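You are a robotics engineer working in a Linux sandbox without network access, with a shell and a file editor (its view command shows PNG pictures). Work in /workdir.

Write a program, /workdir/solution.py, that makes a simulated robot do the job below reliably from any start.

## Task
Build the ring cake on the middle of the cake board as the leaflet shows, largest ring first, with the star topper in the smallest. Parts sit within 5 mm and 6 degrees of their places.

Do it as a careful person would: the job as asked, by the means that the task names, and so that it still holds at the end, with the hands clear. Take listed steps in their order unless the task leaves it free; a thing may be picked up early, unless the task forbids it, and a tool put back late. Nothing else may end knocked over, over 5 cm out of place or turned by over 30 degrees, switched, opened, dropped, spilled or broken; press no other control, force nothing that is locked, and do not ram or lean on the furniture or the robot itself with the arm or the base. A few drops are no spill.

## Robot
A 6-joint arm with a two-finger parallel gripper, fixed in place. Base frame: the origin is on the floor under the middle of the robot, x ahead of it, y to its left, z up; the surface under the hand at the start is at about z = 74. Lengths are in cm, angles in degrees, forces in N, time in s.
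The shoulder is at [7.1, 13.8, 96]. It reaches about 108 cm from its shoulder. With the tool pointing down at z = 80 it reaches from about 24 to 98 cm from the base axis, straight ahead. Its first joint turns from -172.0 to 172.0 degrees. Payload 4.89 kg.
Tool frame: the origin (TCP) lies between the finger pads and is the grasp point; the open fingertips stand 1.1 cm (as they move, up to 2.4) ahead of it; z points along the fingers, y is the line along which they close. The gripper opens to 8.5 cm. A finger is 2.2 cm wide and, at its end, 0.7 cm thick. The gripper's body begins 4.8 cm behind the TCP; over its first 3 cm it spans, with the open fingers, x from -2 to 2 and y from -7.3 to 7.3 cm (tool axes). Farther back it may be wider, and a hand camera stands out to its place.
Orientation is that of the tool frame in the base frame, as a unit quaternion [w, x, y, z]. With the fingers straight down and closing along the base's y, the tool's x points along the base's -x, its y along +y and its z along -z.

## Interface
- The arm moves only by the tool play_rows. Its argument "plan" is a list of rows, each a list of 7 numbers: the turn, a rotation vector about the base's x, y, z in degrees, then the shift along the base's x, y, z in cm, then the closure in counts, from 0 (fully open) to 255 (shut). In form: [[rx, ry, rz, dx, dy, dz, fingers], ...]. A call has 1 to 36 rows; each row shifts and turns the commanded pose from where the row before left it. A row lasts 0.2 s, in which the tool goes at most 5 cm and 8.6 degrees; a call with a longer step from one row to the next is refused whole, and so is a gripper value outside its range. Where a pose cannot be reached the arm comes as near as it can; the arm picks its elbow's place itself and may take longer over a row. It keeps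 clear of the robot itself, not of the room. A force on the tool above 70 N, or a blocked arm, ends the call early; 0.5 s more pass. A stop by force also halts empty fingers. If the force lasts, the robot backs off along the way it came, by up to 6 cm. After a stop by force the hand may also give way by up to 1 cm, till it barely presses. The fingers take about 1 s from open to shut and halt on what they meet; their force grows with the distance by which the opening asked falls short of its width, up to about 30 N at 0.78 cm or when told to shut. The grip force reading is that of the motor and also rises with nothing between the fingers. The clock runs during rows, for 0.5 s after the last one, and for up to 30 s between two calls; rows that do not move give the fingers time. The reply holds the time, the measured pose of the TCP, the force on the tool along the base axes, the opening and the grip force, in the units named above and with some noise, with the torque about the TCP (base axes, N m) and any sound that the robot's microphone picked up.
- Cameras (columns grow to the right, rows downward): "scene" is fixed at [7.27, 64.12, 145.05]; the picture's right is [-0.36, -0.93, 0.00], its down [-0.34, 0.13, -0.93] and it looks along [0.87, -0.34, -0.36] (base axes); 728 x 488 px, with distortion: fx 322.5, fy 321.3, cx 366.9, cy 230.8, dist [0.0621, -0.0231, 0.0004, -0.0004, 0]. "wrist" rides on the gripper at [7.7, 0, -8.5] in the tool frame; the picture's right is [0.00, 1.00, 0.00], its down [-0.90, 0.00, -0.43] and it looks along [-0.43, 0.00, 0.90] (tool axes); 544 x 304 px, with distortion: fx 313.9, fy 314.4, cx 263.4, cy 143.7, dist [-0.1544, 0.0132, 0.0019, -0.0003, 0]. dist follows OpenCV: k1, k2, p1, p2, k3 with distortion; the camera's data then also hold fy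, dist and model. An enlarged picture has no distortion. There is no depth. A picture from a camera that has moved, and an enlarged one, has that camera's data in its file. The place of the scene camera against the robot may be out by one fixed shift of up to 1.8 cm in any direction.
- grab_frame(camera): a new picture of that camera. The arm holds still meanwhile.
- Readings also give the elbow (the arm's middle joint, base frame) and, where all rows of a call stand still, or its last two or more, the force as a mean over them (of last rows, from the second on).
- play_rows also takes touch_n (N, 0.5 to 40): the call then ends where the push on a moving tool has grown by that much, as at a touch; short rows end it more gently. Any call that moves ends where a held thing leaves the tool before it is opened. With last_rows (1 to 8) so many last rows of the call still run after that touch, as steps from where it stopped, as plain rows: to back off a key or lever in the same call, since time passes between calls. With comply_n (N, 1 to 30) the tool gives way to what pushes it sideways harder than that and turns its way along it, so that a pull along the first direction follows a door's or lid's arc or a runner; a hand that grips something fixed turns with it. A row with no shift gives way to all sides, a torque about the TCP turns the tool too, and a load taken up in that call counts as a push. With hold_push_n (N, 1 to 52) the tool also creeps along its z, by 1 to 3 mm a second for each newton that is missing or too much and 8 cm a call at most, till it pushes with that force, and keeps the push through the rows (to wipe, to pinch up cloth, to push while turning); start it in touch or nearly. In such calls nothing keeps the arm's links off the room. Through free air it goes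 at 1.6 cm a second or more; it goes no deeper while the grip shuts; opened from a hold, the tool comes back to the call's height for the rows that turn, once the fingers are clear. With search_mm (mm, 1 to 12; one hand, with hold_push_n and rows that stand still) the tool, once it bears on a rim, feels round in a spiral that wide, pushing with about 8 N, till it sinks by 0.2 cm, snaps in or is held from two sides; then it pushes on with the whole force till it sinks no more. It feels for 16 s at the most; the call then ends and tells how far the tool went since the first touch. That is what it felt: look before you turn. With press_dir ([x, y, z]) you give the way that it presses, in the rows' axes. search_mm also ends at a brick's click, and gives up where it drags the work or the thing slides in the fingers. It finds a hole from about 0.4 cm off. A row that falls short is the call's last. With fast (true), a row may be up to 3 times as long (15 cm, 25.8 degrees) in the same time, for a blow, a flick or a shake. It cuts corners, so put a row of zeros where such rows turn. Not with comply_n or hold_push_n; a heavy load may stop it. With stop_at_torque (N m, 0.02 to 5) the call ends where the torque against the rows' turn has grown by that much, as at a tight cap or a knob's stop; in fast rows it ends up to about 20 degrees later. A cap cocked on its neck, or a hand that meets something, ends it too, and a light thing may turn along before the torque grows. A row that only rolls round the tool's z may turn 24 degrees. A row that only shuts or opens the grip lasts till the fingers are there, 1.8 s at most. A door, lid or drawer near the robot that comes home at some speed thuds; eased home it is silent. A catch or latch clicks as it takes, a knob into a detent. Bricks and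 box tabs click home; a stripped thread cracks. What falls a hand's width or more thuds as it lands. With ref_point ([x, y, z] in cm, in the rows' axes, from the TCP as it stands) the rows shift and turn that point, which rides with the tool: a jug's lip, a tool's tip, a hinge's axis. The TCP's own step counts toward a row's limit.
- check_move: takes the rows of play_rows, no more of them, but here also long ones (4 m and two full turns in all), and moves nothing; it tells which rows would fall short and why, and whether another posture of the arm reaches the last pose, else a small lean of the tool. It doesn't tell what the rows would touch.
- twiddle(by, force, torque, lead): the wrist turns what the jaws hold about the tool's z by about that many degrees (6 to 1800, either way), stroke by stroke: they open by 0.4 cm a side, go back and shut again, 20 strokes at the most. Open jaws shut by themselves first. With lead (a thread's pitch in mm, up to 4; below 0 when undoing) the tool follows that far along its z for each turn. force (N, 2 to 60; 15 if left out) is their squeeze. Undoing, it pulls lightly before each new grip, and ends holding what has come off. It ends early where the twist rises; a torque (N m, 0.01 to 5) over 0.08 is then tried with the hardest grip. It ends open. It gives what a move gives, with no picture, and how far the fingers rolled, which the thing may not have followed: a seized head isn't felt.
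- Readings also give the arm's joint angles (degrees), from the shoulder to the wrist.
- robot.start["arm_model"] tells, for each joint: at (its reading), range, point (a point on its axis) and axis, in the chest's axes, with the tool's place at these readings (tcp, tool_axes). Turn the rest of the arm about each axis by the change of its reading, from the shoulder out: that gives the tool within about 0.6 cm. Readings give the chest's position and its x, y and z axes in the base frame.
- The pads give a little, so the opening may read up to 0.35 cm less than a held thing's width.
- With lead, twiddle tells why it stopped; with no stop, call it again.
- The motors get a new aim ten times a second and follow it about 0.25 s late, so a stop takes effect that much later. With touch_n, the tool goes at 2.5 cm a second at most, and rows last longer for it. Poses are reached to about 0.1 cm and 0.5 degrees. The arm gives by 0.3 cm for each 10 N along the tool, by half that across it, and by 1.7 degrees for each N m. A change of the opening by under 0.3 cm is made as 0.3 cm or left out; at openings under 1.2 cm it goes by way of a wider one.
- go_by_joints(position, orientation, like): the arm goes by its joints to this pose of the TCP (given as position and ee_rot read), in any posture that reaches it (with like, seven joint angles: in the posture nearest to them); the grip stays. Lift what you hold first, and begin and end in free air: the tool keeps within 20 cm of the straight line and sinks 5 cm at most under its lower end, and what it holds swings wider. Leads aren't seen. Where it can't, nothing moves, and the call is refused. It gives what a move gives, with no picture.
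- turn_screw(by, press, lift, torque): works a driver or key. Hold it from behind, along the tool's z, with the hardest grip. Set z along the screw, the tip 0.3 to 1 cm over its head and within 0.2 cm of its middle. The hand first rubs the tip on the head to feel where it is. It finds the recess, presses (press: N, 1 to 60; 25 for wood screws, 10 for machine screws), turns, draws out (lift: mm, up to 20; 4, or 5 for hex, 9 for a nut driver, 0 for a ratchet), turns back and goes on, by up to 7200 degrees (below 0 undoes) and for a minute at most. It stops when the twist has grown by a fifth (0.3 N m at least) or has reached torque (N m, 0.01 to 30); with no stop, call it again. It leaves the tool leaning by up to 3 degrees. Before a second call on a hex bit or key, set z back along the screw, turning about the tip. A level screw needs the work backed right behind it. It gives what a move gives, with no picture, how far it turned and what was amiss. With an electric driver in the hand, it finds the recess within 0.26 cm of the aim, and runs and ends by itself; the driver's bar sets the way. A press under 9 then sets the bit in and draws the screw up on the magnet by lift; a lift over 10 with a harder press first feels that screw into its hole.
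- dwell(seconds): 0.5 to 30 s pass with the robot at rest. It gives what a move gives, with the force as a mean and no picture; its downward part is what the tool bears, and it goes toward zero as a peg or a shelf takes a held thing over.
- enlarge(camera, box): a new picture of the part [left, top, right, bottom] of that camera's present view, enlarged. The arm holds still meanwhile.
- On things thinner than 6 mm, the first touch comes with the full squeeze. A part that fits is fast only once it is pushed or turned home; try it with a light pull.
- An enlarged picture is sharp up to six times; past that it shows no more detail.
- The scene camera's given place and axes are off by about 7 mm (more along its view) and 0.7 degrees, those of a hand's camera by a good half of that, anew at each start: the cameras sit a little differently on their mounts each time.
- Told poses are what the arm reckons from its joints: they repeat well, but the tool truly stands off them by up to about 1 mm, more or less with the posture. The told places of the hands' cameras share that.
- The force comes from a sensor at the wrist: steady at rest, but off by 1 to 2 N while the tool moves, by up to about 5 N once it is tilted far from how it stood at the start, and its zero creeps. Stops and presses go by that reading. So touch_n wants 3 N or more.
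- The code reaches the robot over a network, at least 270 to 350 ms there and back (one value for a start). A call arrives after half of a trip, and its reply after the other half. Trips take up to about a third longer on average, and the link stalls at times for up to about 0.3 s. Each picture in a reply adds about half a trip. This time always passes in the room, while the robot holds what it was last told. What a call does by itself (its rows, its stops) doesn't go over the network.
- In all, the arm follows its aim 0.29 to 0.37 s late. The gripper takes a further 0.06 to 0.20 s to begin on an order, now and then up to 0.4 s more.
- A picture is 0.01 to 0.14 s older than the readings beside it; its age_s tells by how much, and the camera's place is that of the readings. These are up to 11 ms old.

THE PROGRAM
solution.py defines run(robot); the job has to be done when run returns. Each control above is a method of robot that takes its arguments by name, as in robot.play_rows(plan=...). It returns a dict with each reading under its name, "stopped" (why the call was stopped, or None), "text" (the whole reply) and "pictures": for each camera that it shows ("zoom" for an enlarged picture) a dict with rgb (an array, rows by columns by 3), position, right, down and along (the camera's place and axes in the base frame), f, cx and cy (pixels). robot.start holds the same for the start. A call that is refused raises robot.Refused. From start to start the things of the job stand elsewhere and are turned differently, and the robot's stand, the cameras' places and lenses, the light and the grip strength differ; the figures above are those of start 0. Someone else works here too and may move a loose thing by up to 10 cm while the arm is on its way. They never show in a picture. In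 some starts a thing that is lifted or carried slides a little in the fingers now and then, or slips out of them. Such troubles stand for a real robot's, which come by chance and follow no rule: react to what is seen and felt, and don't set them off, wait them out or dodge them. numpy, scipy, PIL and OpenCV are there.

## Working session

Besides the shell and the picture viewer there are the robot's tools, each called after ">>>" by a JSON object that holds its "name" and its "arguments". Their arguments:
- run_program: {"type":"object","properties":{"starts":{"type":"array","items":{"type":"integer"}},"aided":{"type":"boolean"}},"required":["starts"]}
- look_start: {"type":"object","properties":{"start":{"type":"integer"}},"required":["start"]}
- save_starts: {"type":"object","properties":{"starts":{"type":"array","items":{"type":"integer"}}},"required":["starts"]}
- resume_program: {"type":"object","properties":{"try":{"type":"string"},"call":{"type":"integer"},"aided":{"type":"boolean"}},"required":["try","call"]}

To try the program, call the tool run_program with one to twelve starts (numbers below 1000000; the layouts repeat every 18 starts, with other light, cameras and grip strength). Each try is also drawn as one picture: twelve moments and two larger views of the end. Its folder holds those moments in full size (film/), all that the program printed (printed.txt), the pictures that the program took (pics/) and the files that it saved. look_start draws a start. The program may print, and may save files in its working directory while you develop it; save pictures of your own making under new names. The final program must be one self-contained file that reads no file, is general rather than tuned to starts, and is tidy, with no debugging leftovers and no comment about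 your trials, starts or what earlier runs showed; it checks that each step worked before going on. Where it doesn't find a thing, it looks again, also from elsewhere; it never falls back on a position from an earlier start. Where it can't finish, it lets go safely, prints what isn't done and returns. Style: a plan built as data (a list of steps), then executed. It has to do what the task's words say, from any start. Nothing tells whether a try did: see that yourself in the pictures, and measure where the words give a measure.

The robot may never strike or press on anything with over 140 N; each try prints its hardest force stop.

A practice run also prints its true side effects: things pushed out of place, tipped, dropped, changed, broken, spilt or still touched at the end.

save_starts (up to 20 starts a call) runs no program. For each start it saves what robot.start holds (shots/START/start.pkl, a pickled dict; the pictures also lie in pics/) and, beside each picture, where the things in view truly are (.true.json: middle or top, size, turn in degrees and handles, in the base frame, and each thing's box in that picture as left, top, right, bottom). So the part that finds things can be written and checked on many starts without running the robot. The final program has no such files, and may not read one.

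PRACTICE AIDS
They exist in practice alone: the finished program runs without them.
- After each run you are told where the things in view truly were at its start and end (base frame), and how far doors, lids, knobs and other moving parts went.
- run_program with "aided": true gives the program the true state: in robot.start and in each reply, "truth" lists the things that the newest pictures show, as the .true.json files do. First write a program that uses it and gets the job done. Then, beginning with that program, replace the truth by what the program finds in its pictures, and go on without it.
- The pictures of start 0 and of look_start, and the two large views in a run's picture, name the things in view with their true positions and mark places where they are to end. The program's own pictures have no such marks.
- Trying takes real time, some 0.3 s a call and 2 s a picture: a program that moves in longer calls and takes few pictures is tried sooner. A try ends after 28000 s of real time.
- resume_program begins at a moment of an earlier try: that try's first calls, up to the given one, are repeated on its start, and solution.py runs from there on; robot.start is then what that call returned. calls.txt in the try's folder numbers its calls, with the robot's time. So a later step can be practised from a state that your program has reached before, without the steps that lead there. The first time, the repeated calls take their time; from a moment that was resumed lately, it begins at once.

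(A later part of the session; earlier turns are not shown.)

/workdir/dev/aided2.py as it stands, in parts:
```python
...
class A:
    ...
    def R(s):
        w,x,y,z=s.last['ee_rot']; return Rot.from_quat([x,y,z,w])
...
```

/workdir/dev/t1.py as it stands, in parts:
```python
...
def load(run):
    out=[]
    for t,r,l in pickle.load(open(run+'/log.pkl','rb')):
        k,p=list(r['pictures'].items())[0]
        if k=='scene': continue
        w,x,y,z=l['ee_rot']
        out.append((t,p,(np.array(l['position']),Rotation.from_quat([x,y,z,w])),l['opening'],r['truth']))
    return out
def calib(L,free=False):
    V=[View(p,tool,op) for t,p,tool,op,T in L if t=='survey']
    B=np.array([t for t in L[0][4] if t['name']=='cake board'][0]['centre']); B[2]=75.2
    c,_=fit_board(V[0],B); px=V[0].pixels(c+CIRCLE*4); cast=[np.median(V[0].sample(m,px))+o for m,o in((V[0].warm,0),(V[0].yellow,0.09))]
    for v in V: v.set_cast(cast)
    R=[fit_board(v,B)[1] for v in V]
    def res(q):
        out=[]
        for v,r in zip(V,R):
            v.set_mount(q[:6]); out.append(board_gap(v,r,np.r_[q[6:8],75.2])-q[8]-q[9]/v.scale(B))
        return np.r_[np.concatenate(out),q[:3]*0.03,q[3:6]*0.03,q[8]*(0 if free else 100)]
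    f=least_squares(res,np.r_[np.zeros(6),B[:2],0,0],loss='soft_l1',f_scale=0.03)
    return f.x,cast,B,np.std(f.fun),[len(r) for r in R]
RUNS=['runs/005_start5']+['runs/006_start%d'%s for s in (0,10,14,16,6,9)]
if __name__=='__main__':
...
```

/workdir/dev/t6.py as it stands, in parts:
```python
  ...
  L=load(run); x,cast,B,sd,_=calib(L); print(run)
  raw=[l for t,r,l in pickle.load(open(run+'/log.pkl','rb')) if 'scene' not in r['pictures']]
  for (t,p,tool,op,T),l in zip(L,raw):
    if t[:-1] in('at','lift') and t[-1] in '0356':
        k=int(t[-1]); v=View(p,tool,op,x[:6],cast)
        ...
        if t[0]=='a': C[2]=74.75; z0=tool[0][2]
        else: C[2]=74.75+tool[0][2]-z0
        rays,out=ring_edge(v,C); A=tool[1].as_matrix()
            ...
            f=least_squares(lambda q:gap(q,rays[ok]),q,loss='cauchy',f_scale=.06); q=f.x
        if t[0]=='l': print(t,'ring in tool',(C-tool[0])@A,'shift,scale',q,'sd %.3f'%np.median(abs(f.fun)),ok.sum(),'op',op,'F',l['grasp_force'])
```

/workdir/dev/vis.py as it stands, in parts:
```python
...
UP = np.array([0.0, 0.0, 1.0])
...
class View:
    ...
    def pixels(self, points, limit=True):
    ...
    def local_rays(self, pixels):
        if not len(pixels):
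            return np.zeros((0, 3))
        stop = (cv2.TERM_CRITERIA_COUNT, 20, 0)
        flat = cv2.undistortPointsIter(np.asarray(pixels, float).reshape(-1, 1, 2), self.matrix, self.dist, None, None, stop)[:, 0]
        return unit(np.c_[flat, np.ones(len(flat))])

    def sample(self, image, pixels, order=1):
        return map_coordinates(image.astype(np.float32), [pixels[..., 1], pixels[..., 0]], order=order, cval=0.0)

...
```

View /workdir/pics/m.png

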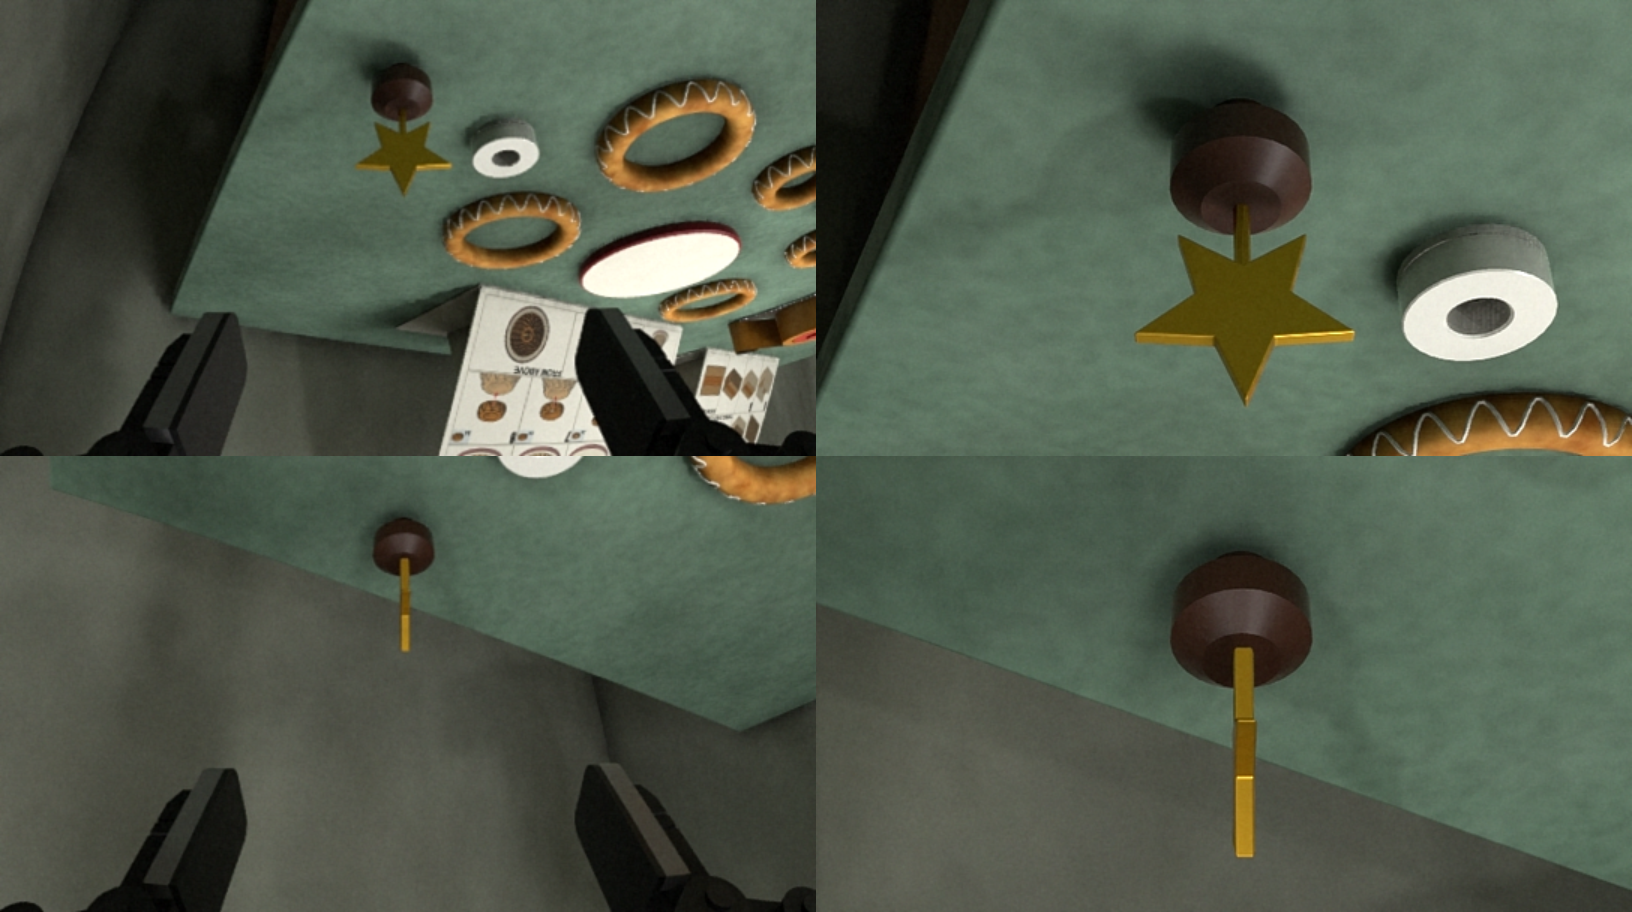

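```bash
cd /workdir; sed -e "s/in('at','lift') and t\[-1\] in '0356'/in('at','lift','rel','top') and t[-1] in '0'/" -e "s/else: C\[2\]=74.75+tool\[0\]\[2\]-z0/elif t[0]=='l': C[2]=74.75+tool[0][2]-z0\n        else: C[2]=75.95/" -e "s/if t\[0\]=='l': print/print/" dev/t6.py > dev/t6b.py; python dev/t6b.py
cat > dev/t8.py <<'E'
import sys; sys.path.insert(0,'dev')
from t1 import *
np.set_printoptions(precision=2,suppress=True,linewidth=200)
L=load('runs/008_start14'); x,cast,B,sd,_=calib(L); print(x,cast)
Z=[View(p,tool,op,x[:6]*0,cast) for t,p,tool,op,T in L if t=='tsidez']; W=[View(p,tool,op,x[:6],cast) for t,p,tool,op,T in L if t=='tside']
for z,w in zip(Z,W):
    z.origin=w.origin; z.axes=w.axes@w.told_axes.T@z.told_axes
C=np.array([62.8,-43.87,74]); e=np.array([np.cos(np.radians(120)),np.sin(np.radians(120)),0]); n=np.cross(UP,e)
def plane(v,px,nn,off=0):
    r=v.local_rays(np.array(px,float))@v.axes.T; s=np.sign((v.origin-C)@nn); t=(off*s-(v.origin-C)@nn)/(r@nn); P=v.origin+r*t[:,None]-C
    return np.c_[P@np.cross(UP,nn),P[:,2]]
k=np.array(Z[0].size)/[816,456]
print(Z[0].size)
print('star',plane(Z[0],(np.array([(1180,235),(1305,235),(1137,332),(1354,330),(1245,400),(1243,262),(1195,293),(1291,291),(1216,337),(1273,337)])-[816,0])*k,n,0.2))
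print('body',plane(Z[1],(np.array([(1171,635),(1312,635),(1174,600),(1307,600),(1202,662),(1281,662)])-[816,456])*k,e))
v=Z[1]
for name,px,r in(('rim near',(1241,589),1.6),('bottom near',(1241,556),1.6),('shoulder near',(1241,633),.87),('peg',(1241,551),.7)):
    print(name,plane(v,(np.array([px])-[816,456])*k,e,r))
for v in Z:
  for name,px in(('body',(1200,175)),('star',(1245,300)),('table',(1000,300))) if v is Z[0] else (('body',(1200,630)),('star',(1245,820)),('star',(1245,740)),('floor',(1000,850)),('body',(1240,570))):
    q=((np.array(px)-[816,0 if v is Z[0] else 456])*k).astype(int); print(name,v.smooth[q[1],q[0]],v.warm[q[1],q[0]].round(2),v.yellow[q[1],q[0]].round(2))
E
python dev/t8.py
```

```text
runs/006_start0
at0 ring in tool [-0.085  5.688  2.037] shift,scale [0.005 0.049 1.005 1.006] sd 0.023 1529 op 3.6 F 0.1
lift0 ring in tool [-0.215  5.633  2.026] shift,scale [ 0.102 -0.297  0.997  0.94 ] sd 0.022 1362 op 1.63 F 15.7
rel0 ring in tool [-0.155  5.612  2.036] shift,scale [-0.035  0.042  1.003  1.006] sd 0.030 1511 op 2.69 F 0.0
top0 ring in tool [3.967 0.009 6.712] shift,scale [-0.046 -0.     0.995  1.003] sd 0.030 1250 op 8.51 F 0.1
runs/006_start10
at0 ring in tool [-0.133  5.653  2.04 ] shift,scale [0.022 0.054 1.002 1.001] sd 0.027 1576 op 3.59 F 0.1
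lift0 ring in tool [0.06  5.693 2.029] shift,scale [ 0.011 -0.402  1.003  0.938] sd 0.035 1364 op 1.69 F 22.5
rel0 ring in tool [0.037 5.64  2.05 ] shift,scale [0.089 0.042 1.002 1.002] sd 0.035 1581 op 2.68 F 0.2
top0 ring in tool [3.941 0.009 6.72 ] shift,scale [0.053 0.022 0.998 1.004] sd 0.041 1228 op 8.53 F 0.0
runs/006_start14
at0 ring in tool [-0.103  5.638  2.068] shift,scale [-0.005 -0.022  1.004  1.004] sd 0.023 1460 op 3.63 F 0.2
lift0 ring in tool [-0.152  5.627  2.057] shift,scale [ 0.1   -0.291  1.005  0.946] sd 0.022 1408 op 1.75 F 13.0
rel0 ring in tool [-0.175  5.651  2.048] shift,scale [ 0.12  -0.014  1.001  1.004] sd 0.025 1442 op 2.67 F 0.1
top0 ring in tool [3.902 0.088 6.756] shift,scale [ 0.095 -0.037  1.001  1.004] sd 0.024 1261 op 8.51 F 0.1
runs/006_start16
at0 ring in tool [0.127 5.719 2.018] shift,scale [-0.069  0.02   1.003  1.003] sd 0.020 1460 op 3.6 F 0.0
lift0 ring in tool [0.192 5.644 2.007] shift,scale [-0.11  -0.331  1.     0.953] sd 0.028 1332 op 1.72 F 12.3
rel0 ring in tool [0.156 5.65  2.028] shift,scale [ 0.022 -0.025  1.     1.004] sd 0.022 1480 op 2.75 F 0.0
top0 ring in tool [3.934 0.199 6.805] shift,scale [-0.017 -0.022  0.997  1.002] sd 0.023 1304 op 8.52 F 0.0
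runs/006_start6
at0 ring in tool [-0.053  5.657  1.97 ] shift,scale [0.046 0.002 1.003 1.002] sd 0.022 1554 op 3.61 F 0.1
lift0 ring in tool [-0.099  5.666  1.97 ] shift,scale [ 0.043 -0.234  1.004  0.958] sd 0.022 1371 op 1.79 F 11.3
rel0 ring in tool [-0.072  5.587  1.98 ] shift,scale [0.062 0.039 1.001 1.001] sd 0.025 1524 op 2.77 F 0.1
top0 ring in tool [ 3.993 -0.115  6.734] shift,scale [0.022 0.073 1.002 1.002] sd 0.026 1271 op 8.51 F 0.0
runs/006_start9
at0 ring in tool [0.001 5.714 2.15 ] shift,scale [-0.051  0.072  1.005  1.003] sd 0.023 1543 op 3.57 F 0.0
lift0 ring in tool [0.134 5.627 2.138] shift,scale [-0.096 -0.295  1.011  0.951] sd 0.026 1339 op 1.44 F 12.1
rel0 ring in tool [0.094 5.617 2.139] shift,scale [0.034 0.071 1.003 1.003] sd 0.031 1532 op 2.7 F 0.0
top0 ring in tool [3.94  0.074 6.692] shift,scale [0.019 0.063 1.003 1.004] sd 0.030 1253 op 8.47 F 0.1
[-0.42 -0.22  0.38  0.02  0.26  0.46 71.18 -7.39 -0.   -0.08] [np.float32(0.020753331), np.float32(0.075411834)]
(544, 307)
star [[ 1.27  3.78]
 [-1.43  3.81]
 [ 2.12  6.36]
 [-2.31  6.37]
 [-0.05  8.05]
 [-0.08  4.55]
 [ 0.94  5.37]
 [-1.07  5.35]
 [ 0.51  6.51]
 [-0.65  6.53]]
body [[ 1.53  2.02]
 [-1.66  2.03]
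 [ 1.48  0.92]
 [-1.59  0.94]
 [ 0.82  2.84]
 [-0.93  2.84]]
rim near [[-0.03  2.24]]
bottom near [[-0.04  1.24]]
shoulder near [[-0.03  2.8 ]]
peg [[-0.07  0.09]]
body [16.15 10.35  6.97] 0.32 0.19
star [56.05 47.55  6.81] 0.13 1.49
table [66.58 80.93 68.1 ] -0.21 0.09
body [33.7  22.32 16.6 ] 0.34 0.17
star [116.39  88.89  20.34] 0.24 1.26
star [77.88 53.8   5.84] 0.33 1.7
floor [61.94 64.58 56.03] -0.06 0.06
body [25.57 16.66 10.64] 0.34 0.27
```

```bash
cd /workdir; cat > dev/t9.py <<'E'
import sys; sys.path.insert(0,'dev')
from t1 import *
ims=[]
for run in RUNS[1:]:
    L=load(run); x,cast,B,sd,_=calib(L)
    b=[t for t in L[0][4] if t['name']=='cake board'][0]; a=np.radians(b['yaw']+90)
    V=[View(p,tool,op,x[:6],cast) for t,p,tool,op,T in L if t=='survey']
    u,w=np.meshgrid(np.arange(45,-45,-.17),np.arange(40,-35,-.17))
    P=np.stack([B[0]+w*np.cos(a)-u*np.sin(a),B[1]+w*np.sin(a)+u*np.cos(a),0*u+74],-1)
    acc=0;n=0
    for v in V[:5]:
        px=v.pixels(P); c=v.sample(v.clear,px,0); acc=acc+np.stack([v.sample(v.smooth[...,k],px) for k in(2,1,0)],-1)*c[...,None]; n=n+c
    im=np.clip(acc/np.maximum(n,1)[...,None]*1.5,0,255).astype(np.uint8)
    for r in range(0,im.shape[0],30): im[r,::3]=(255,0,255)
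    cv2.putText(im,'%s %d'%(run[-7:],b['yaw']),(5,20),0,.7,(255,255,255)); ims.append(im)
cv2.imwrite('pics/m.png',np.vstack([np.hstack(ims[:3]),np.hstack(ims[3:])]))
E
python dev/t9.py
```

```text
(no output)
```

View /workdir/pics/m.png

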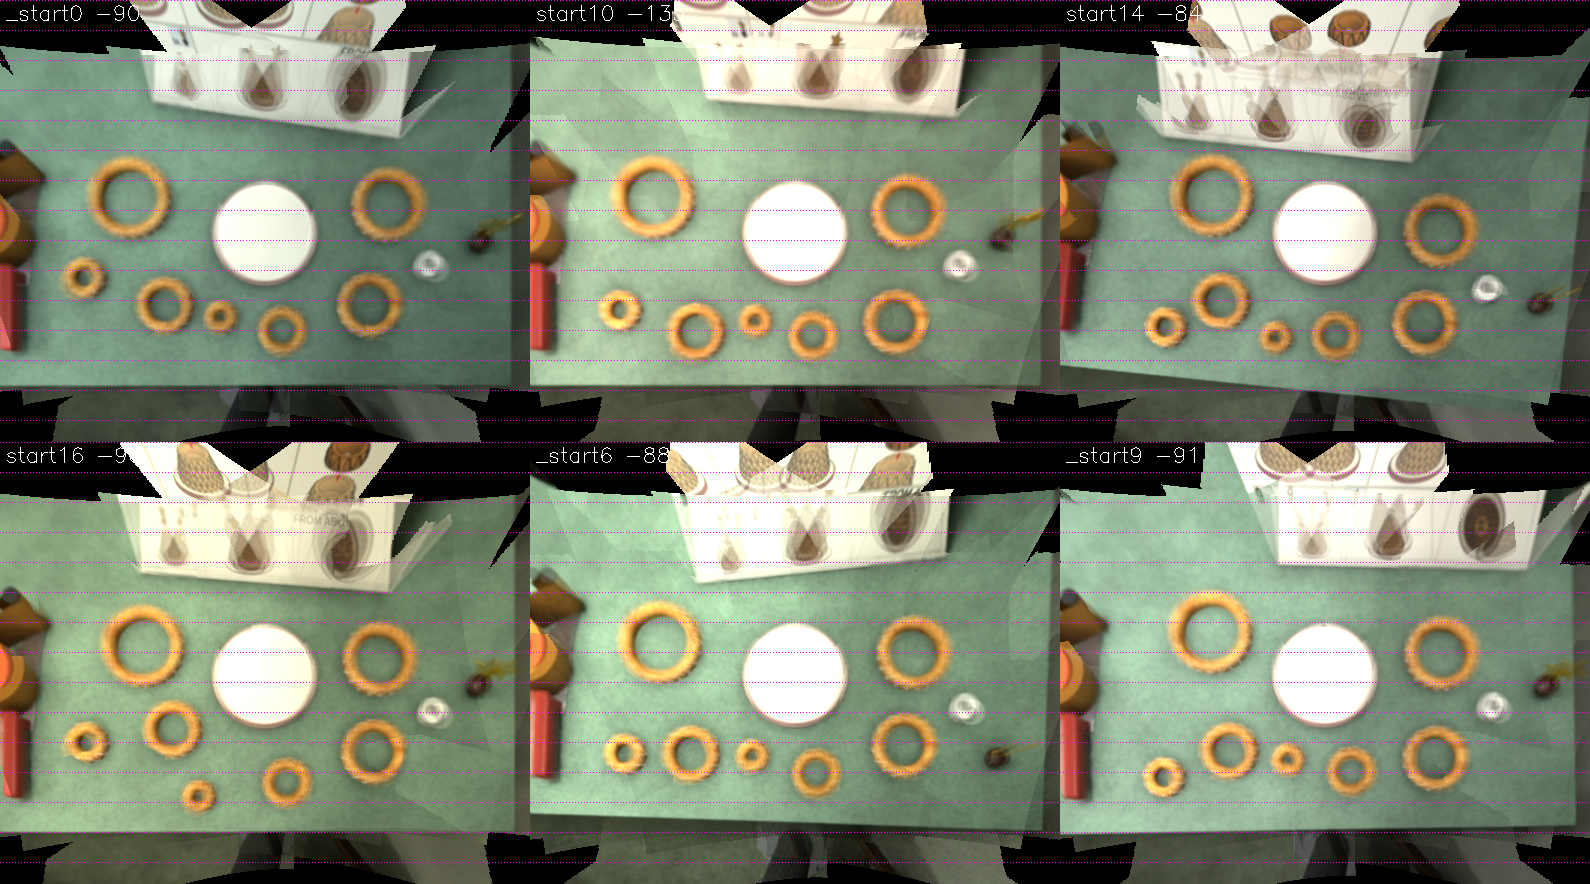

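```bash
mkdir -p /workdir/src; cd /workdir; cat > src/a_model.py <<'E'
"""Builds the ring cake: seven almond rings, largest first, and the star topper in the smallest.

Lengths are in cm, angles in degrees, forces in N, all in the robot's base frame.
"""
import itertools

import cv2
import numpy as np
from scipy.ndimage import map_coordinates
from scipy.optimize import least_squares
from scipy.spatial.transform import Rotation

TABLE_GUESS = 74.0
BOARD_HEIGHT = 1.2
BOARD_RADIUS = 8.23  # of the white top, inside the red rim

RING_HEIGHT = 1.5
RING_RADII = (5.6, 4.95, 4.3, 3.65, 3.0, 2.35, 1.7)  # to the middle of the wall
RING_WIDTHS = (1.85, 1.85, 1.88, 1.88, 1.9, 6.42, 5.15)  # of the wall, or across the two smallest
RING_SQUEEZE = (9.0, 8.0, 7.0, 6.0, 6.0, 5.0, 5.0)
RING_SECTION = np.array([(0.92, -0.63), (0.95, -0.25), (0.89, 0.23), (0.68, 0.65), (0.2, 0.75),
                         (-0.59, 0.63), (-0.79, 0.11), (-0.83, -0.44), (-0.76, -0.63)])

# The topper's frame lies at the foot of its peg, with z up through the star and x in the star's plane.
PEG_LENGTH = 1.2
BODY_PROFILE = ((1.6, 1.2), (1.6, 2.2), (0.87, 2.8))
BODY_HEIGHT = 1.9
STAR_HEIGHT = 5.7
STAR_RADII = (2.35, 1.05)
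STAR_THICKNESS = 0.4

FULL_OPENING = 8.53
UP = np.array([0.0, 0.0, 1.0])
LEVEL = Rotation.identity()
DOWN = Rotation.from_quat([0, 1, 0, 0])


class Mishap(Exception):
    """A step did not work out; a fresh look and another try may mend it."""


# ---------------------------------------------------------------- geometry

def unit(vectors):
    return vectors / np.linalg.norm(vectors, axis=-1, keepdims=True)


def wrap(angle):
    return (angle + 180) % 360 - 180


def bearing(vector):
    return np.degrees(np.arctan2(vector[1], vector[0]))


def about(axis, angle):
    return Rotation.from_euler(axis, angle, degrees=True)


def circle(count):
    angles = np.linspace(0, 2 * np.pi, count, endpoint=False)
    return np.c_[np.cos(angles), np.sin(angles), 0 * angles]


class Pose:
    def __init__(self, at=(0, 0, 0), turn=LEVEL):
        self.at, self.turn = np.array(at, float), turn

    def __mul__(self, other):
        return Pose(self.apply(other.at), self.turn * other.turn)

    def inv(self):
        return Pose(-self.turn.inv().apply(self.at), self.turn.inv())

    def apply(self, points):
        return self.at + self.turn.apply(points)

    def shifted(self, shift):
        return Pose(self.at + shift, self.turn)

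    def backed(self, distance):
        return self.shifted(-distance * self.axis)

    def nudged(self, change):
        """Shifted and turned along its own axes."""
        return self * Pose(change[:3], Rotation.from_rotvec(change[3:6], degrees=True))

    def distance(self, other):
        return np.linalg.norm(self.at - other.at)

    @property
    def axis(self):
        return self.turn.apply(UP)

    @property
    def tilt(self):
        return np.degrees(np.arccos(min(1.0, abs(self.axis[2]))))

    @property
    def yaw(self):
        return bearing(self.turn.apply([0, 1, 0])) - 90


def fingertip_reach(opening):
    """How far the fingertips stand ahead of the TCP."""
    return np.sqrt(5.715 ** 2 - (opening / 2 - 0.6) ** 2) - 3.19


def finger_boxes(opening):
    half, tip = opening / 2, fingertip_reach(opening)
    boxes = [(1.15, (0.0, 0.75), (3.9, 0.0)), (1.1, (0.3, 1.4), (4.5, 1.2)),
             (1.8, (0.1, 2.0), (5.6, 4.3)), (1.8, (0.1, 3.8), (7.5, 5.7))]
    return [((-x, x), side * (half + np.array(ys)), tip - np.array(zs)) for x, ys, zs in boxes for side in (-1, 1)]


def box_cloud(box, pitch):
    steps = [np.linspace(low, high, 2 + int(abs(high - low) / pitch)) for low, high in box]
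    return np.array(list(itertools.product(*steps)))


def hand_cloud(opening):
    body, camera = ((-3.8, 3.8), (-7.3, 7.3), (-8, -4.8)), ((4, 10.5), (-4.5, 4.5), (-10, -6.5))
    return np.vstack([box_cloud(box, 0.6) for box in finger_boxes(opening)] + [box_cloud(box, 1.3) for box in (body, camera)])


def turned_cloud(profile):
    """Points on circles of the given (radius, height)."""
    return np.vstack([radius * circle(4 + int(radius * 35)) + height * UP for radius, height in profile])


def ring_cloud(size):
    return turned_cloud(itertools.product(RING_RADII[size] + np.linspace(-0.85, 0.95, 10), (-0.75, 0.75)))


def star_parts():
    """The star and its stem as convex pieces."""
    corners = circle(10)[:, [1, 2, 0]] * np.tile(STAR_RADII, 5)[:, None] + STAR_HEIGHT * UP
    faces = np.array([[0, -0.5, 0], [0, 0.5, 0]]) * STAR_THICKNESS
    points = [np.vstack([corners[[i - 5, i - 1, i, i + 1]] + face for face in faces]) for i in range(0, 10, 2)]
    return points + [np.vstack([0.16 * circle(4) + height * UP for height in (2.8, STAR_HEIGHT)])]


BOARD_CLOUD = turned_cloud(itertools.product(np.arange(0, 8.55, 0.17), (-BOARD_HEIGHT, 0)))
TOPPER_CLOUD = turned_cloud((r, z) for z in np.arange(0, 8.1, 0.5)
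                            for r in np.arange(np.interp(z, (1, 1.2, 3, 4, 6.5, 8), (0.7, 1.6, 1.6, 1.6, 2.3, 0.3)), 0, -0.2))
BODY_PARTS = [np.vstack([radius * circle(24) + height * UP for radius, height in BODY_PROFILE])]
STAR_PARTS = star_parts()

E
cat > src/b_vision.py <<'E'

# ---------------------------------------------------------------- pictures

def disc(radius):
    return cv2.getStructuringElement(cv2.MORPH_ELLIPSE, (2 * int(radius + 0.5) + 1,) * 2)


def sample(image, pixels, order=1):
    return map_coordinates(np.asarray(image, np.float32), [pixels[..., 1], pixels[..., 0]], order=order)


class View:
    """A picture with its camera; colours are log ratios against the board's white."""

    def __init__(self, picture, tool=None, opening=0.0, mount=np.zeros(6), white=(0.0, 0.09)):
        self.told_axes = np.array([picture[name] for name in ("right", "down", "along")], float).T
        self.told_origin = np.array(picture["position"], float)
        self.matrix = np.array([[picture["f"], 0, picture["cx"]], [0, picture.get("fy", picture["f"]), picture["cy"]], [0, 0, 1.0]])
        self.dist = np.array(picture.get("dist", np.zeros(5)), float)
        self.colour = cv2.GaussianBlur(np.asarray(picture["rgb"], np.float32), (0, 0), 0.7) + 4
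        self.tool = tool or Pose()
        self.set_mount(mount)
        self.set_white(white)
        self.clear = np.ones(self.colour.shape[:2], np.uint8)
        if tool:
            for box in finger_boxes(opening):
                corners = self.pixels(tool.apply(list(itertools.product(*box))))
                cv2.fillConvexPoly(self.clear, cv2.convexHull(corners.astype(np.int32)), 0)
            self.clear = cv2.erode(self.clear, disc(self.matrix[0, 0] / 90))

    def set_mount(self, mount):
        """Corrects the camera's told place by a shift and a turn in the tool's axes."""
        self.origin = self.told_origin + self.tool.turn.apply(mount[:3])
        self.axes = Rotation.from_rotvec(self.tool.turn.apply(mount[3:6]), degrees=True).as_matrix() @ self.told_axes

    def set_white(self, white):
        red, green, blue = np.moveaxis(self.colour, 2, 0)
        self.warm = np.log(red / green) - white[0]
        self.yellow = np.log(green / blue) - white[1]

    def dough(self, near):
        """Positive on almond dough, with the lines of icing closed over."""
        score = np.minimum(1.5 * (self.warm - 0.06), self.yellow - 0.3)
        return cv2.morphologyEx(score, cv2.MORPH_CLOSE, disc(0.14 * self.scale(near) + 0.5))

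    def table(self):
        return np.minimum(-0.11 - self.warm, 0.35 - abs(self.yellow - 0.1))

    def gold(self):
        return np.minimum(0.5 * (self.yellow - 0.7), 0.3 * self.yellow - self.warm + 0.03)

    def chocolate(self):
        return np.minimum(0.3 - abs(self.warm - 0.38), 0.42 - self.yellow)

    def pixels(self, points):
        local = (points - self.origin) @ self.axes
        x, y = np.moveaxis(local[..., :2] / np.maximum(local[..., 2:], 0.1), -1, 0)
        k1, k2, p1, p2, k3 = self.dist
        r = np.minimum(x * x + y * y, 2.2)
        gain = 1 + r * (k1 + r * (k2 + r * k3))
        u = x * gain + 2 * p1 * x * y + p2 * (r + 2 * x * x)
        v = y * gain + p1 * (r + 2 * y * y) + 2 * p2 * x * y
        return np.stack([u, v], -1) * np.diag(self.matrix)[:2] + self.matrix[:2, 2]

    def rays(self, pixels):
        """Unit rays through the pixels, in the camera's axes."""
        if not len(pixels):
            return np.zeros((0, 3))
        stop = (cv2.TERM_CRITERIA_COUNT, 20, 0)
        flat = cv2.undistortPointsIter(np.asarray(pixels, float).reshape(-1, 1, 2), self.matrix, self.dist, None, None, stop)[:, 0]
        return unit(np.c_[flat, np.ones(len(flat))])

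    def scale(self, point):
        """Pixels to the cm at that point."""
        return self.matrix[0, 0] / max((point - self.origin) @ self.axes[:, 2], 5.0)

    def outline(self, score):
        """Subpixel points where score falls through zero, with their outward normals."""
        height, width = score.shape
        found = []
        for dy, dx in ((0, 1), (1, 0)):
            a, b = score[:height - dy, :width - dx], score[dy:, dx:]
            v, u = np.nonzero((a > 0) != (b > 0))
            part = a[v, u] / (a[v, u] - b[v, u])
            found.append(np.c_[u + part * dx, v + part * dy])
        points = np.vstack(found)
        points = points[((points > 3) & (points < (width - 4, height - 4))).all(1) & (sample(self.clear, points, 0) > 0)]
        slopes = np.gradient(cv2.GaussianBlur(np.tanh(score * 8), (0, 0), 1.2))[::-1]
        return points, -unit(np.stack([sample(slope, points) for slope in slopes], 1) + 1e-9)

    def covered(self, clouds, margin):
        """The pixels that these things take up."""
        mask = np.zeros_like(self.clear)
        for cloud in clouds:
            pixels = np.round(self.pixels(cloud)).astype(int)
            u, v = pixels[((pixels >= 0) & (pixels < mask.shape[::-1])).all(1)].T
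            marks = np.zeros_like(mask)
            marks[v, u] = 1
            mask |= cv2.dilate(marks, disc(margin * self.scale(cloud.mean(0))))
        return mask > 0


class Chart:
    """A square of the table top, cut into cells."""

    def __init__(self, middle, half, pitch=0.25):
        steps = np.arange(-half, half, pitch)
        self.xy = np.stack(np.meshgrid(steps, steps, indexing="ij"), -1) + middle[:2]
        self.pitch = pitch

    def cells(self, points):
        index = np.round((points[..., :2] - self.xy[0, 0]) / self.pitch).astype(int)
        return tuple(np.moveaxis(np.clip(index, 0, len(self.xy) - 1), -1, 0))

    def mosaic(self, views, images, z):
        """The mean of the images over each cell at height z, and the number of views that show it."""
        points = np.dstack([self.xy, np.full(self.xy.shape[:2], z)])
        total = count = 0
        for view, image in zip(views, images):
            pixels = view.pixels(points)
            seen = sample(view.clear, pixels, 0)
            total, count = total + seen * sample(image, pixels), count + seen
        return total / np.maximum(count, 1), count

    def band(self, image, inner, outer):
        """The mean of the image between two radii round each cell."""
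        steps = np.arange(-np.ceil(outer / self.pitch), np.ceil(outer / self.pitch) + 1) * self.pitch
        radii = np.hypot(steps, steps[:, None])
        kernel = ((radii >= inner) & (radii <= outer)).astype(np.float32)
        return cv2.filter2D(image.astype(np.float32), -1, kernel / kernel.sum(), borderType=cv2.BORDER_CONSTANT)

    def peak(self, score, z):
        cell = np.unravel_index(score.argmax(), score.shape)
        return np.r_[self.xy[cell], z], score[cell]


def softened(gaps, scale):
    return np.sign(gaps) * scale * np.sqrt(np.log1p((gaps / scale) ** 2))


# ---------------------------------------------------------------- finding the board

def spot_board(views, chart, z, taken=0.0):
    """Finds a white disc on green, leaving out the middle that the cake has taken; None if there is none."""
    light, count = chart.mosaic(views, [np.log(view.colour[..., 2]) for view in views], z)
    warm = np.clip(chart.mosaic(views, [view.warm for view in views], z)[0], -0.4, 0.1)
    seen, top, around = count > 0, (taken, 7.7), (9.0, 10.5)

    def mean(image, radii):
        return chart.band(image * seen, *radii) / np.maximum(chart.band(seen, *radii), 0.01)

    spread = np.sqrt(abs(mean(light ** 2, top) - mean(light, top) ** 2))
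    score = np.minimum(mean(light, top) - mean(light, around), 8 * (mean(warm, top) - mean(warm, around))) - 1.5 * spread
    middle, best = chart.peak(score * (chart.band(seen, *top) > 0.4) * (chart.band(seen, *around) > 0.3), z)
    return middle if best > 0.2 else None


def board_edge(view, middle, gate):
    """Rays along the edge where the board's white top meets its red rim."""
    pitch = 0.02
    radii = BOARD_RADIUS + np.arange(-gate - 0.6, gate + 0.6, pitch)
    spokes = view.pixels(middle + circle(120)[:, None] * radii[:, None])
    span = int(np.clip(3.2 / view.scale(middle) / pitch, 8, len(radii) - 4))
    profiles = (sample(image, spokes) for image in (view.colour[..., 1], view.warm, view.yellow, view.clear))
    found = []
    for pixels, green, warm, yellow, clear in zip(spokes, *profiles):
        white = (abs(warm) < 0.1) & (abs(yellow) < 0.15) & (clear > 0.99)
        rim = (yellow < 0.25) & (clear > 0.99)
        drop = (green[:-span] - green[span:]) / (green[:-span] + 6) * white[:-span] * rim[span:]
        start = drop.argmax()
        if drop[start] > 0.25:
            fall = np.maximum(-np.diff(green[start:start + span + 1]), 0) ** 2
            found.append(np.average((pixels[start:start + span] + pixels[start + 1:start + span + 1]) / 2, 0, fall))
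    return view.rays(found)


def board_gaps(view, rays, middle):
    rays = rays @ view.axes.T
    hits = view.origin + rays * ((middle[2] - view.origin[2]) / rays[:, 2:])
    return np.linalg.norm(hits - middle, axis=1) - BOARD_RADIUS


def fit_board(views, guess, gate=2.0):
    """The middle of the board's top and each view's rays along its edge; the middle is None if it isn't there."""
    middle = np.array(guess, float)
    for reach in (gate, 0.6):
        edges = [board_edge(view, middle, reach) for view in views]
        if sum(map(len, edges)) < 25:
            return None, edges
        fit = least_squares(lambda xy: np.concatenate([board_gaps(view, rays, np.r_[xy, guess[2]]) for view, rays in zip(views, edges)]),
                            middle[:2], loss="cauchy", f_scale=reach / 8)
        middle[:2] = fit.x
    return middle if (abs(fit.fun) < 0.3).sum() >= 25 else None, edges


def fit_mount(views, board):
    """How the wrist camera sits on its mount, from the board's edge in several views; None if they disagree."""
    edges = [fit_board([view], board)[1] for view in views]

    def residuals(q):
        for view in views:
            view.set_mount(q)
        gaps = [board_gaps(view, rays, np.r_[q[6:8], board[2]]) - q[8] / view.scale(board) for view, rays in zip(views, edges)]
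        return np.concatenate(gaps + [0.03 * q[:6]])

    fit = least_squares(residuals, np.r_[np.zeros(6), board[:2], 0], loss="soft_l1", f_scale=0.03)
    agree = np.percentile(abs(fit.fun), 85) < 0.1 and sum(len(rays) > 40 for rays in edges) >= 4
    return fit.x[:6] if agree else None


# ---------------------------------------------------------------- finding the rings

STATIONS = circle(60)


def ring_gaps(origin, rays, ring, size):
    """How far each ray passes outside a ring's dough, and at which of its stations."""
    frame, radius = ring.turn.as_matrix(), RING_RADII[size]
    start, rays = (origin - ring.at) @ frame, rays @ frame
    core = radius * STATIONS - start
    square = (core ** 2).sum(1) - (rays @ core.T) ** 2
    station = square.argmin(1)
    a, b, c = (square[np.arange(len(rays)), (station + step) % len(STATIONS)] for step in (-1, 0, 1))
    angle = (station + (a - c) / (2 * (a + c - 2 * b) + 1e-12)) * 2 * np.pi / len(STATIONS)
    spoke = np.c_[np.cos(angle), np.sin(angle), 0 * angle]
    core = radius * spoke - start
    miss = rays * (rays * core).sum(1, keepdims=True) - core
    miss = np.c_[(miss * spoke).sum(1), miss[:, 2]]
    length = np.linalg.norm(miss, axis=1) + 1e-9
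    return length - (miss @ RING_SECTION.T).max(1) / length, station


def fit_ring(views, size, guess, play, gate=0.8, others=None, held=False):
    """Fits a ring to the dough's outline and tells how much of its round was seen.

    play is how far it may be off along its x, y, z and about its x, y; others are rings whose outlines don't count.
    A held ring is squashed a little along the line on which the fingers close.
    """
    edges = []
    for view in views:
        points, normals = view.outline(view.dough(guess.at))
        rays, outside = (view.rays(points + step * view.scale(guess.at) * normals) @ view.axes.T for step in (0, 0.1))
        keep = np.linalg.norm(np.cross(rays, guess.at - view.origin), axis=1) < RING_RADII[size] + 1.5 + gate
        for other_size, other in (others or {}).items():
            keep[keep] = abs(ring_gaps(view.origin, rays[keep], other, other_size)[0]) > 0.12
        stride = 1 + keep.sum() * len(views) // 1000
        edges.append((view, rays[keep][::stride], outside[keep][::stride]))

    def gaps(q, view, rays):
        across = view.tool.turn.apply([0, 1, 0])
        unsquash = np.eye(3) + held * (0.04 + q[6]) * np.outer(across, across)
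        origin = view.tool.at + unsquash @ (view.origin - view.tool.at)
        lengths, stations = ring_gaps(origin, unit(rays @ unsquash), guess.nudged(np.r_[q[:5], 0]), size)
        return lengths - q[5], stations

    q, spread = np.zeros(7), np.r_[play, 0.05, 0.02]
    for reach in (gate, gate / 2, 0.25, 0.15):
        chosen = []
        for view, rays, outside in edges:
            gap = gaps(q, view, rays)[0]
            chosen.append((view, rays[(abs(gap) < reach) & (gaps(q, view, outside)[0] - gap > 0.06)]))
        count = sum(len(rays) for _, rays in chosen)
        if count < 25:
            return guess, 0.0
        q = least_squares(lambda q: np.r_[softened(np.concatenate([gaps(q, *edge)[0] for edge in chosen]), reach / 3) * 137 / count ** 0.5, q / spread],
                          q, x_scale=[1, 1, 1, 10, 10, 1, 0.2], max_nfev=12, ftol=1e-3).x
    arcs = {arc for edge in chosen for gap, stations in [gaps(q, *edge)] for arc in stations[abs(gap) < 0.1] // 2}
    return guess.nudged(np.r_[q[:5], 0]), 2 * len(arcs) / len(STATIONS)


def spot_rings(views, chart, z, sizes):
    """Finds the rings of these sizes that lie flat, with their middles at height z."""
    dough = chart.mosaic(views, [view.dough(np.r_[chart.xy.mean((0, 1)), z]) > 0 for view in views], z)[0]
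    bare = chart.mosaic(views, [view.warm < 0.06 for view in views], z)[0]
    scores = {}
    for size in sizes:
        radius = RING_RADII[size]
        hole, around = chart.band(bare, radius - 1.8, radius - 1.2), chart.band(bare, radius + 1.3, radius + 1.8)
        scores[size] = chart.band(dough, radius - 0.6, radius + 0.7) + 0.5 * (hole + around) - 1
    found = {}
    while scores:
        size = max(scores, key=lambda size: scores[size].max())
        middle, score = chart.peak(scores.pop(size), z)
        if score > 0.5:
            found[size] = Pose(middle)
            for other in scores.values():
                other[np.linalg.norm(chart.xy - middle[:2], axis=2) < RING_RADII[size]] = 0
    return found


# ---------------------------------------------------------------- finding the topper

def spot_topper(views, chart, table):
    """Finds a gold star over a chocolate body; None if there is none."""
    body = chart.mosaic(views, [view.chocolate() > 0 for view in views], table + BODY_HEIGHT)[0]
    star = chart.mosaic(views, [cv2.dilate(view.gold(), disc(2)) > 0 for view in views], table + STAR_HEIGHT)[0]
    foot, score = chart.peak(chart.band(body, 0, 1.2) * chart.band(star, 0, 0.4), table)
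    return Pose(foot) if score > 0.25 else None


def fit_topper(views, guess, play, gate=0.8):
    """Fits the topper to the outlines of its body and its star, and tells what share of them it explains."""
    directions = circle(32)[:, :2].T
    edges = []
    for view in views:
        for score, parts, height in ((view.chocolate(), BODY_PARTS, BODY_HEIGHT), (view.gold(), STAR_PARTS, STAR_HEIGHT)):
            middle = guess.apply(height * UP)
            scale = view.scale(middle)
            points, normals = view.outline(cv2.morphologyEx(score, cv2.MORPH_OPEN, disc(0.05 * scale)))
            keep = np.linalg.norm(points - view.pixels(middle), axis=1) < (2.6 + gate) * scale
            if parts is BODY_PARTS:
                keep &= sample(cv2.dilate(view.gold(), disc(0.15 * scale)), points) < 0
            if keep.sum() > 2 * scale:
                edges.append((view, np.array(parts), points[keep][::1 + keep.sum() // 200] @ directions, scale))
    if not edges:
        return guess, 0.0

    def gaps(q):
        pose = guess * Pose(4 * UP).nudged(q) * Pose(-4 * UP)
        lengths = []
        for view, parts, reaches, scale in edges:
            support = (view.pixels(pose.apply(parts.reshape(-1, 3))) @ directions).reshape(*parts.shape[:2], -1).max(1)
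            lengths.append((reaches[:, None] - support).max(2).min(1) / scale)
        return np.concatenate(lengths), pose

    q, count = np.zeros(6), sum(len(edge[2]) for edge in edges)
    for reach in (gate, gate / 3, 0.08):
        q = least_squares(lambda q: np.r_[softened(gaps(q)[0], reach) * 137 / count ** 0.5, q / play],
                          q, x_scale=[1, 1, 1, 10, 10, 20], max_nfev=15, ftol=1e-3).x
    lengths, pose = gaps(q)
    return pose, (abs(lengths) < 0.12).mean() * len(edges) / (2 * len(views))


# ---------------------------------------------------------------- the rest of the table

def table_front(views, chart, z, heading):
    """The direction straight across the table's front edge, near the given heading."""
    green, count = chart.mosaic(views, [view.table() > 0 for view in views], z)
    top = cv2.morphologyEx((green > 0.5).astype(np.uint8), cv2.MORPH_OPEN, disc(2))
    edge = chart.xy[(top > 0) & (cv2.dilate(((top == 0) & (count > 0)).astype(np.uint8), disc(1)) > 0)]

    def straightness(angle):
        across = edge @ about("z", angle).apply([1, 0, 0])[:2]
        return np.histogram(across, np.arange(across.min(), np.median(across), 0.5))[0].max(initial=0)

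    return max(heading + np.arange(-35, 35, 0.5), key=straightness)


def clutter_heights(views, chart, z, known):
    """How high unknown things may stand on each cell: up to where some view sees bare table behind them."""
    free = [(cv2.erode(view.table(), disc(1)) > 0) | view.covered(known, 0.6) for view in views]
    green = chart.mosaic(views, [view.table() > 0 for view in views], z)[0] > 0.5
    green = cv2.morphologyEx(green.astype(np.uint8), cv2.MORPH_OPEN, disc(2 / chart.pitch))
    cells = cv2.fillConvexPoly(np.zeros_like(green), cv2.convexHull(cv2.findNonZero(green)), 1) > 0
    heights = np.full(cells.shape, z, np.float32)
    levels = np.r_[0.5:8:0.75, 8:29:2]
    for level, above in zip(levels, levels[1:]):
        for view, mask in zip(views, free):
            points = np.c_[chart.xy[cells], np.full(cells.sum(), z + level)]
            cells[cells] = sample(mask * view.clear, view.pixels(points), 0) == 0
        heights[cells] = z + above
    return cv2.morphologyEx(heights, cv2.MORPH_OPEN, disc(0.5 / chart.pitch))

E
cat src/a_model.py src/b_vision.py > dev/core.py
cat > dev/u1.py <<'E'
import sys,pickle,json,glob,time; sys.path.insert(0,'dev')
from core import *
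np.set_printoptions(precision=2,suppress=True,linewidth=200)
for s in range(18):
    d=pickle.load(open('shots/%d/start.pkl'%s,'rb')); T=json.load(open(glob.glob('shots/%d/pics/*scene.true.json'%s)[0]))
    T=T if isinstance(T,list) else [v for v in T.values() if isinstance(v,list)][0]
    B=[t for t in T if t['name']=='cake board'][0]['centre']
    t=time.time(); m=spot_board([View(d['pictures']['scene'])],Chart(np.array([6.,0]),110,0.5),75.2)
    print(s,B,None if m is None else m-B,round(time.time()-t,2))
E
python dev/u1.py
```

```text
0 [75.0, -18.0, 74.6] [-0.5 -1.5  0.6] 0.19
1 [90.0, -18.0, 74.6] [-1.5  0.   0.6] 0.15
2 [85.0, -13.0, 74.6] [1.  0.  0.6] 0.14
3 [40.3, -58.7, 74.6] [0.7 1.2 0.6] 0.14
4 [70.0, -8.0, 74.6] [ 1.5 -0.5  0.6] 0.14
5 [75.0, -18.0, 74.6] [1.5 0.5 0.6] 0.13
6 [79.1, -11.9, 74.6] [-1.1  1.4  0.6] 0.14
7 [79.1, -17.2, 74.6] [-0.1 -2.8  0.6] 0.13
8 [77.9, -22.2, 74.6] [ 0.6 -0.8  0.6] 0.13
9 [80.4, -12.5, 74.6] [0.6 0.  0.6] 0.14
10 [40.3, -65.7, 74.6] [ 1.7 -0.8  0.6] 0.14
11 [40.3, -51.6, 74.6] [0.7 0.1 0.6] 0.14
12 [82.3, -16.9, 74.6] [1.7 0.4 0.6] 0.14
13 [71.4, -12.4, 74.6] [0.6 0.9 0.6] 0.14
14 [71.1, -7.4, 74.6] [ 0.9 -0.6  0.6] 0.14
15 [85.1, -11.6, 74.6] [-1.1  1.1  0.6] 0.14
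16 [70.7, -12.3, 74.6] [ 1.8 -0.2  0.6] 0.14
17 [68.9, -7.0, 74.6] [1.1 1.  0.6] 0.14
```

```bash
cd /workdir; cat > dev/u2.py <<'E'
import sys,pickle,json,glob,time; sys.path.insert(0,'dev')
from core import *
np.set_printoptions(precision=2,suppress=True,linewidth=200)
DS=[13.2,11.9,10.6,9.3,8.0,6.7,5.4]
def load(run):
    out=[]
    for t,r,l in pickle.load(open(run+'/log.pkl','rb')):
        k,p=list(r['pictures'].items())[0]
        if k=='scene': continue
        w,x,y,z=l['ee_rot']
        out.append((t,p,Pose(l['position'],Rotation.from_quat([x,y,z,w])),l['opening'],r['truth']))
    return out
ims=[]
for run in ['runs/006_start%d'%s for s in (0,10,14,16,6,9)]:
    L=load(run); t0=time.time()
    b=[t for t in L[0][4] if t['name']=='cake board'][0]; B=np.r_[b['centre'][:2],75.2]
    V=[View(p,tool,op) for t,p,tool,op,T in L if t=='survey']
    m=spot_board(V[:1],Chart(B+3,20),75.2); px=V[0].pixels(m+4*circle(30)); white=(np.median(sample(V[0].warm,px)),np.median(sample(V[0].yellow,px))+.09)
    for v in V: v.set_white(white)
    m,_=fit_board(V[:1],m); mount=fit_mount(V,m); m,_=fit_board(V,m); print(run,mount,m-B,round(time.time()-t0,1))
    ch=Chart(m,52); R=spot_rings(V,ch,74.75,range(7)); tru={}
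    for l in L[:6]:
        for t in l[4]: tru[DS.index(t['size'][0]) if t['name']=='almond ring' else t['name']]=t
    for k in sorted(R):
        f,cov=fit_ring(V,k,R[k],[1,1,.1,2,2]); print('  ',k,R[k].at-tru[k]['centre'],f.at-tru[k]['centre'],round(f.tilt,1),round(cov,2)); R[k]=f
    tp=spot_topper(V,ch,74); print('  topper',tp.at-tru['star topper']['centre'],'front',table_front(V,ch,74,bearing(m-[6,0,0])),round(time.time()-t0,1))
    H=clutter_heights(V,ch,74,[R[k].apply(ring_cloud(k)) for k in R]+[m+BOARD_CLOUD,tp.apply(TOPPER_CLOUD)]); print(round(time.time()-t0,1))
    ims.append(cv2.applyColorMap(np.clip(np.sqrt(H-74)*50,0,255).astype(np.uint8)[::-1,::-1],cv2.COLORMAP_JET))
    Z=[(View(p,tool,op,mount,white),T) for t,p,tool,op,T in L if t=='topperz']; T=[t for t in Z[1][1] if t['name']=='star topper'][0]
    for vs in ([Z[0][0]],[Z[1][0]],[z[0] for z in Z]):
        t0=time.time(); f,q=max((fit_topper(vs,Pose(tp.at,about('z',a)),[1,1,.1,1,1,60]) for a in range(0,180,45)),key=lambda f:f[1])
        print('  topper fit',f.at-T['centre'],round(f.tilt,1),round((f.yaw-T['yaw']+90)%180-90,1),round(q,2),round(time.time()-t0,1))
    for t,p,tool,op,T in L:
        if t in('tliftz','tlift','tover','tlow','tdone'):
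            T=[a for a in T if a['name']=='star topper'][0]; g=Pose(np.array(T['centre'])-4*UP,about('z',T['yaw']))
            h,q=fit_topper([View(p,tool,op,mount,white)],g.nudged([.3,0,.3,0,3,0]),[1,.2,1,1,8,2]); print('  ',t,(g.inv()*h).at,(g.inv()*h).turn.as_rotvec(degrees=True),round(q,2),T['tilt'])
cv2.imwrite('pics/m.png',np.vstack([np.hstack(ims[:3]),np.hstack(ims[3:])]))
E
python dev/u2.py
```

```text
Traceback (most recent call last):
  File "/workdir/dev/u2.py", line 20, in <module>
    m,_=fit_board(V[:1],m); mount=fit_mount(V,m); m,_=fit_board(V,m); print(run,mount,m-B,round(time.time()-t0,1))
                                  ~~~~~~~~~^^^^^
  File "/workdir/dev/core.py", line 354, in fit_mount
    fit = least_squares(residuals, np.r_[np.zeros(6), board[:2], 0], loss="soft_l1", f_scale=0.03)
  File "/workdir/dev/core.py", line 351, in residuals
    gaps = [board_gaps(view, rays, np.r_[q[6:8], board[2]]) - q[8] / view.scale(board) for view, rays in zip(views, edges)]
            ~~~~~~~~~~^^^^^^^^^^^^^^^^^^^^^^^^^^^^^^^^^^^^^
  File "/workdir/dev/core.py", line 327, in board_gaps
    hits = view.origin + rays * ((middle[2] - view.origin[2]) / rays[:, 2:])
                         ~~~~~^~~~~~~~~~~~~~~~~~~~~~~~~~~~~~~~~~~~~~~~~~~~~~
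ValueError: operands could not be broadcast together with shapes (1,120,3) (1,118,3) 
```

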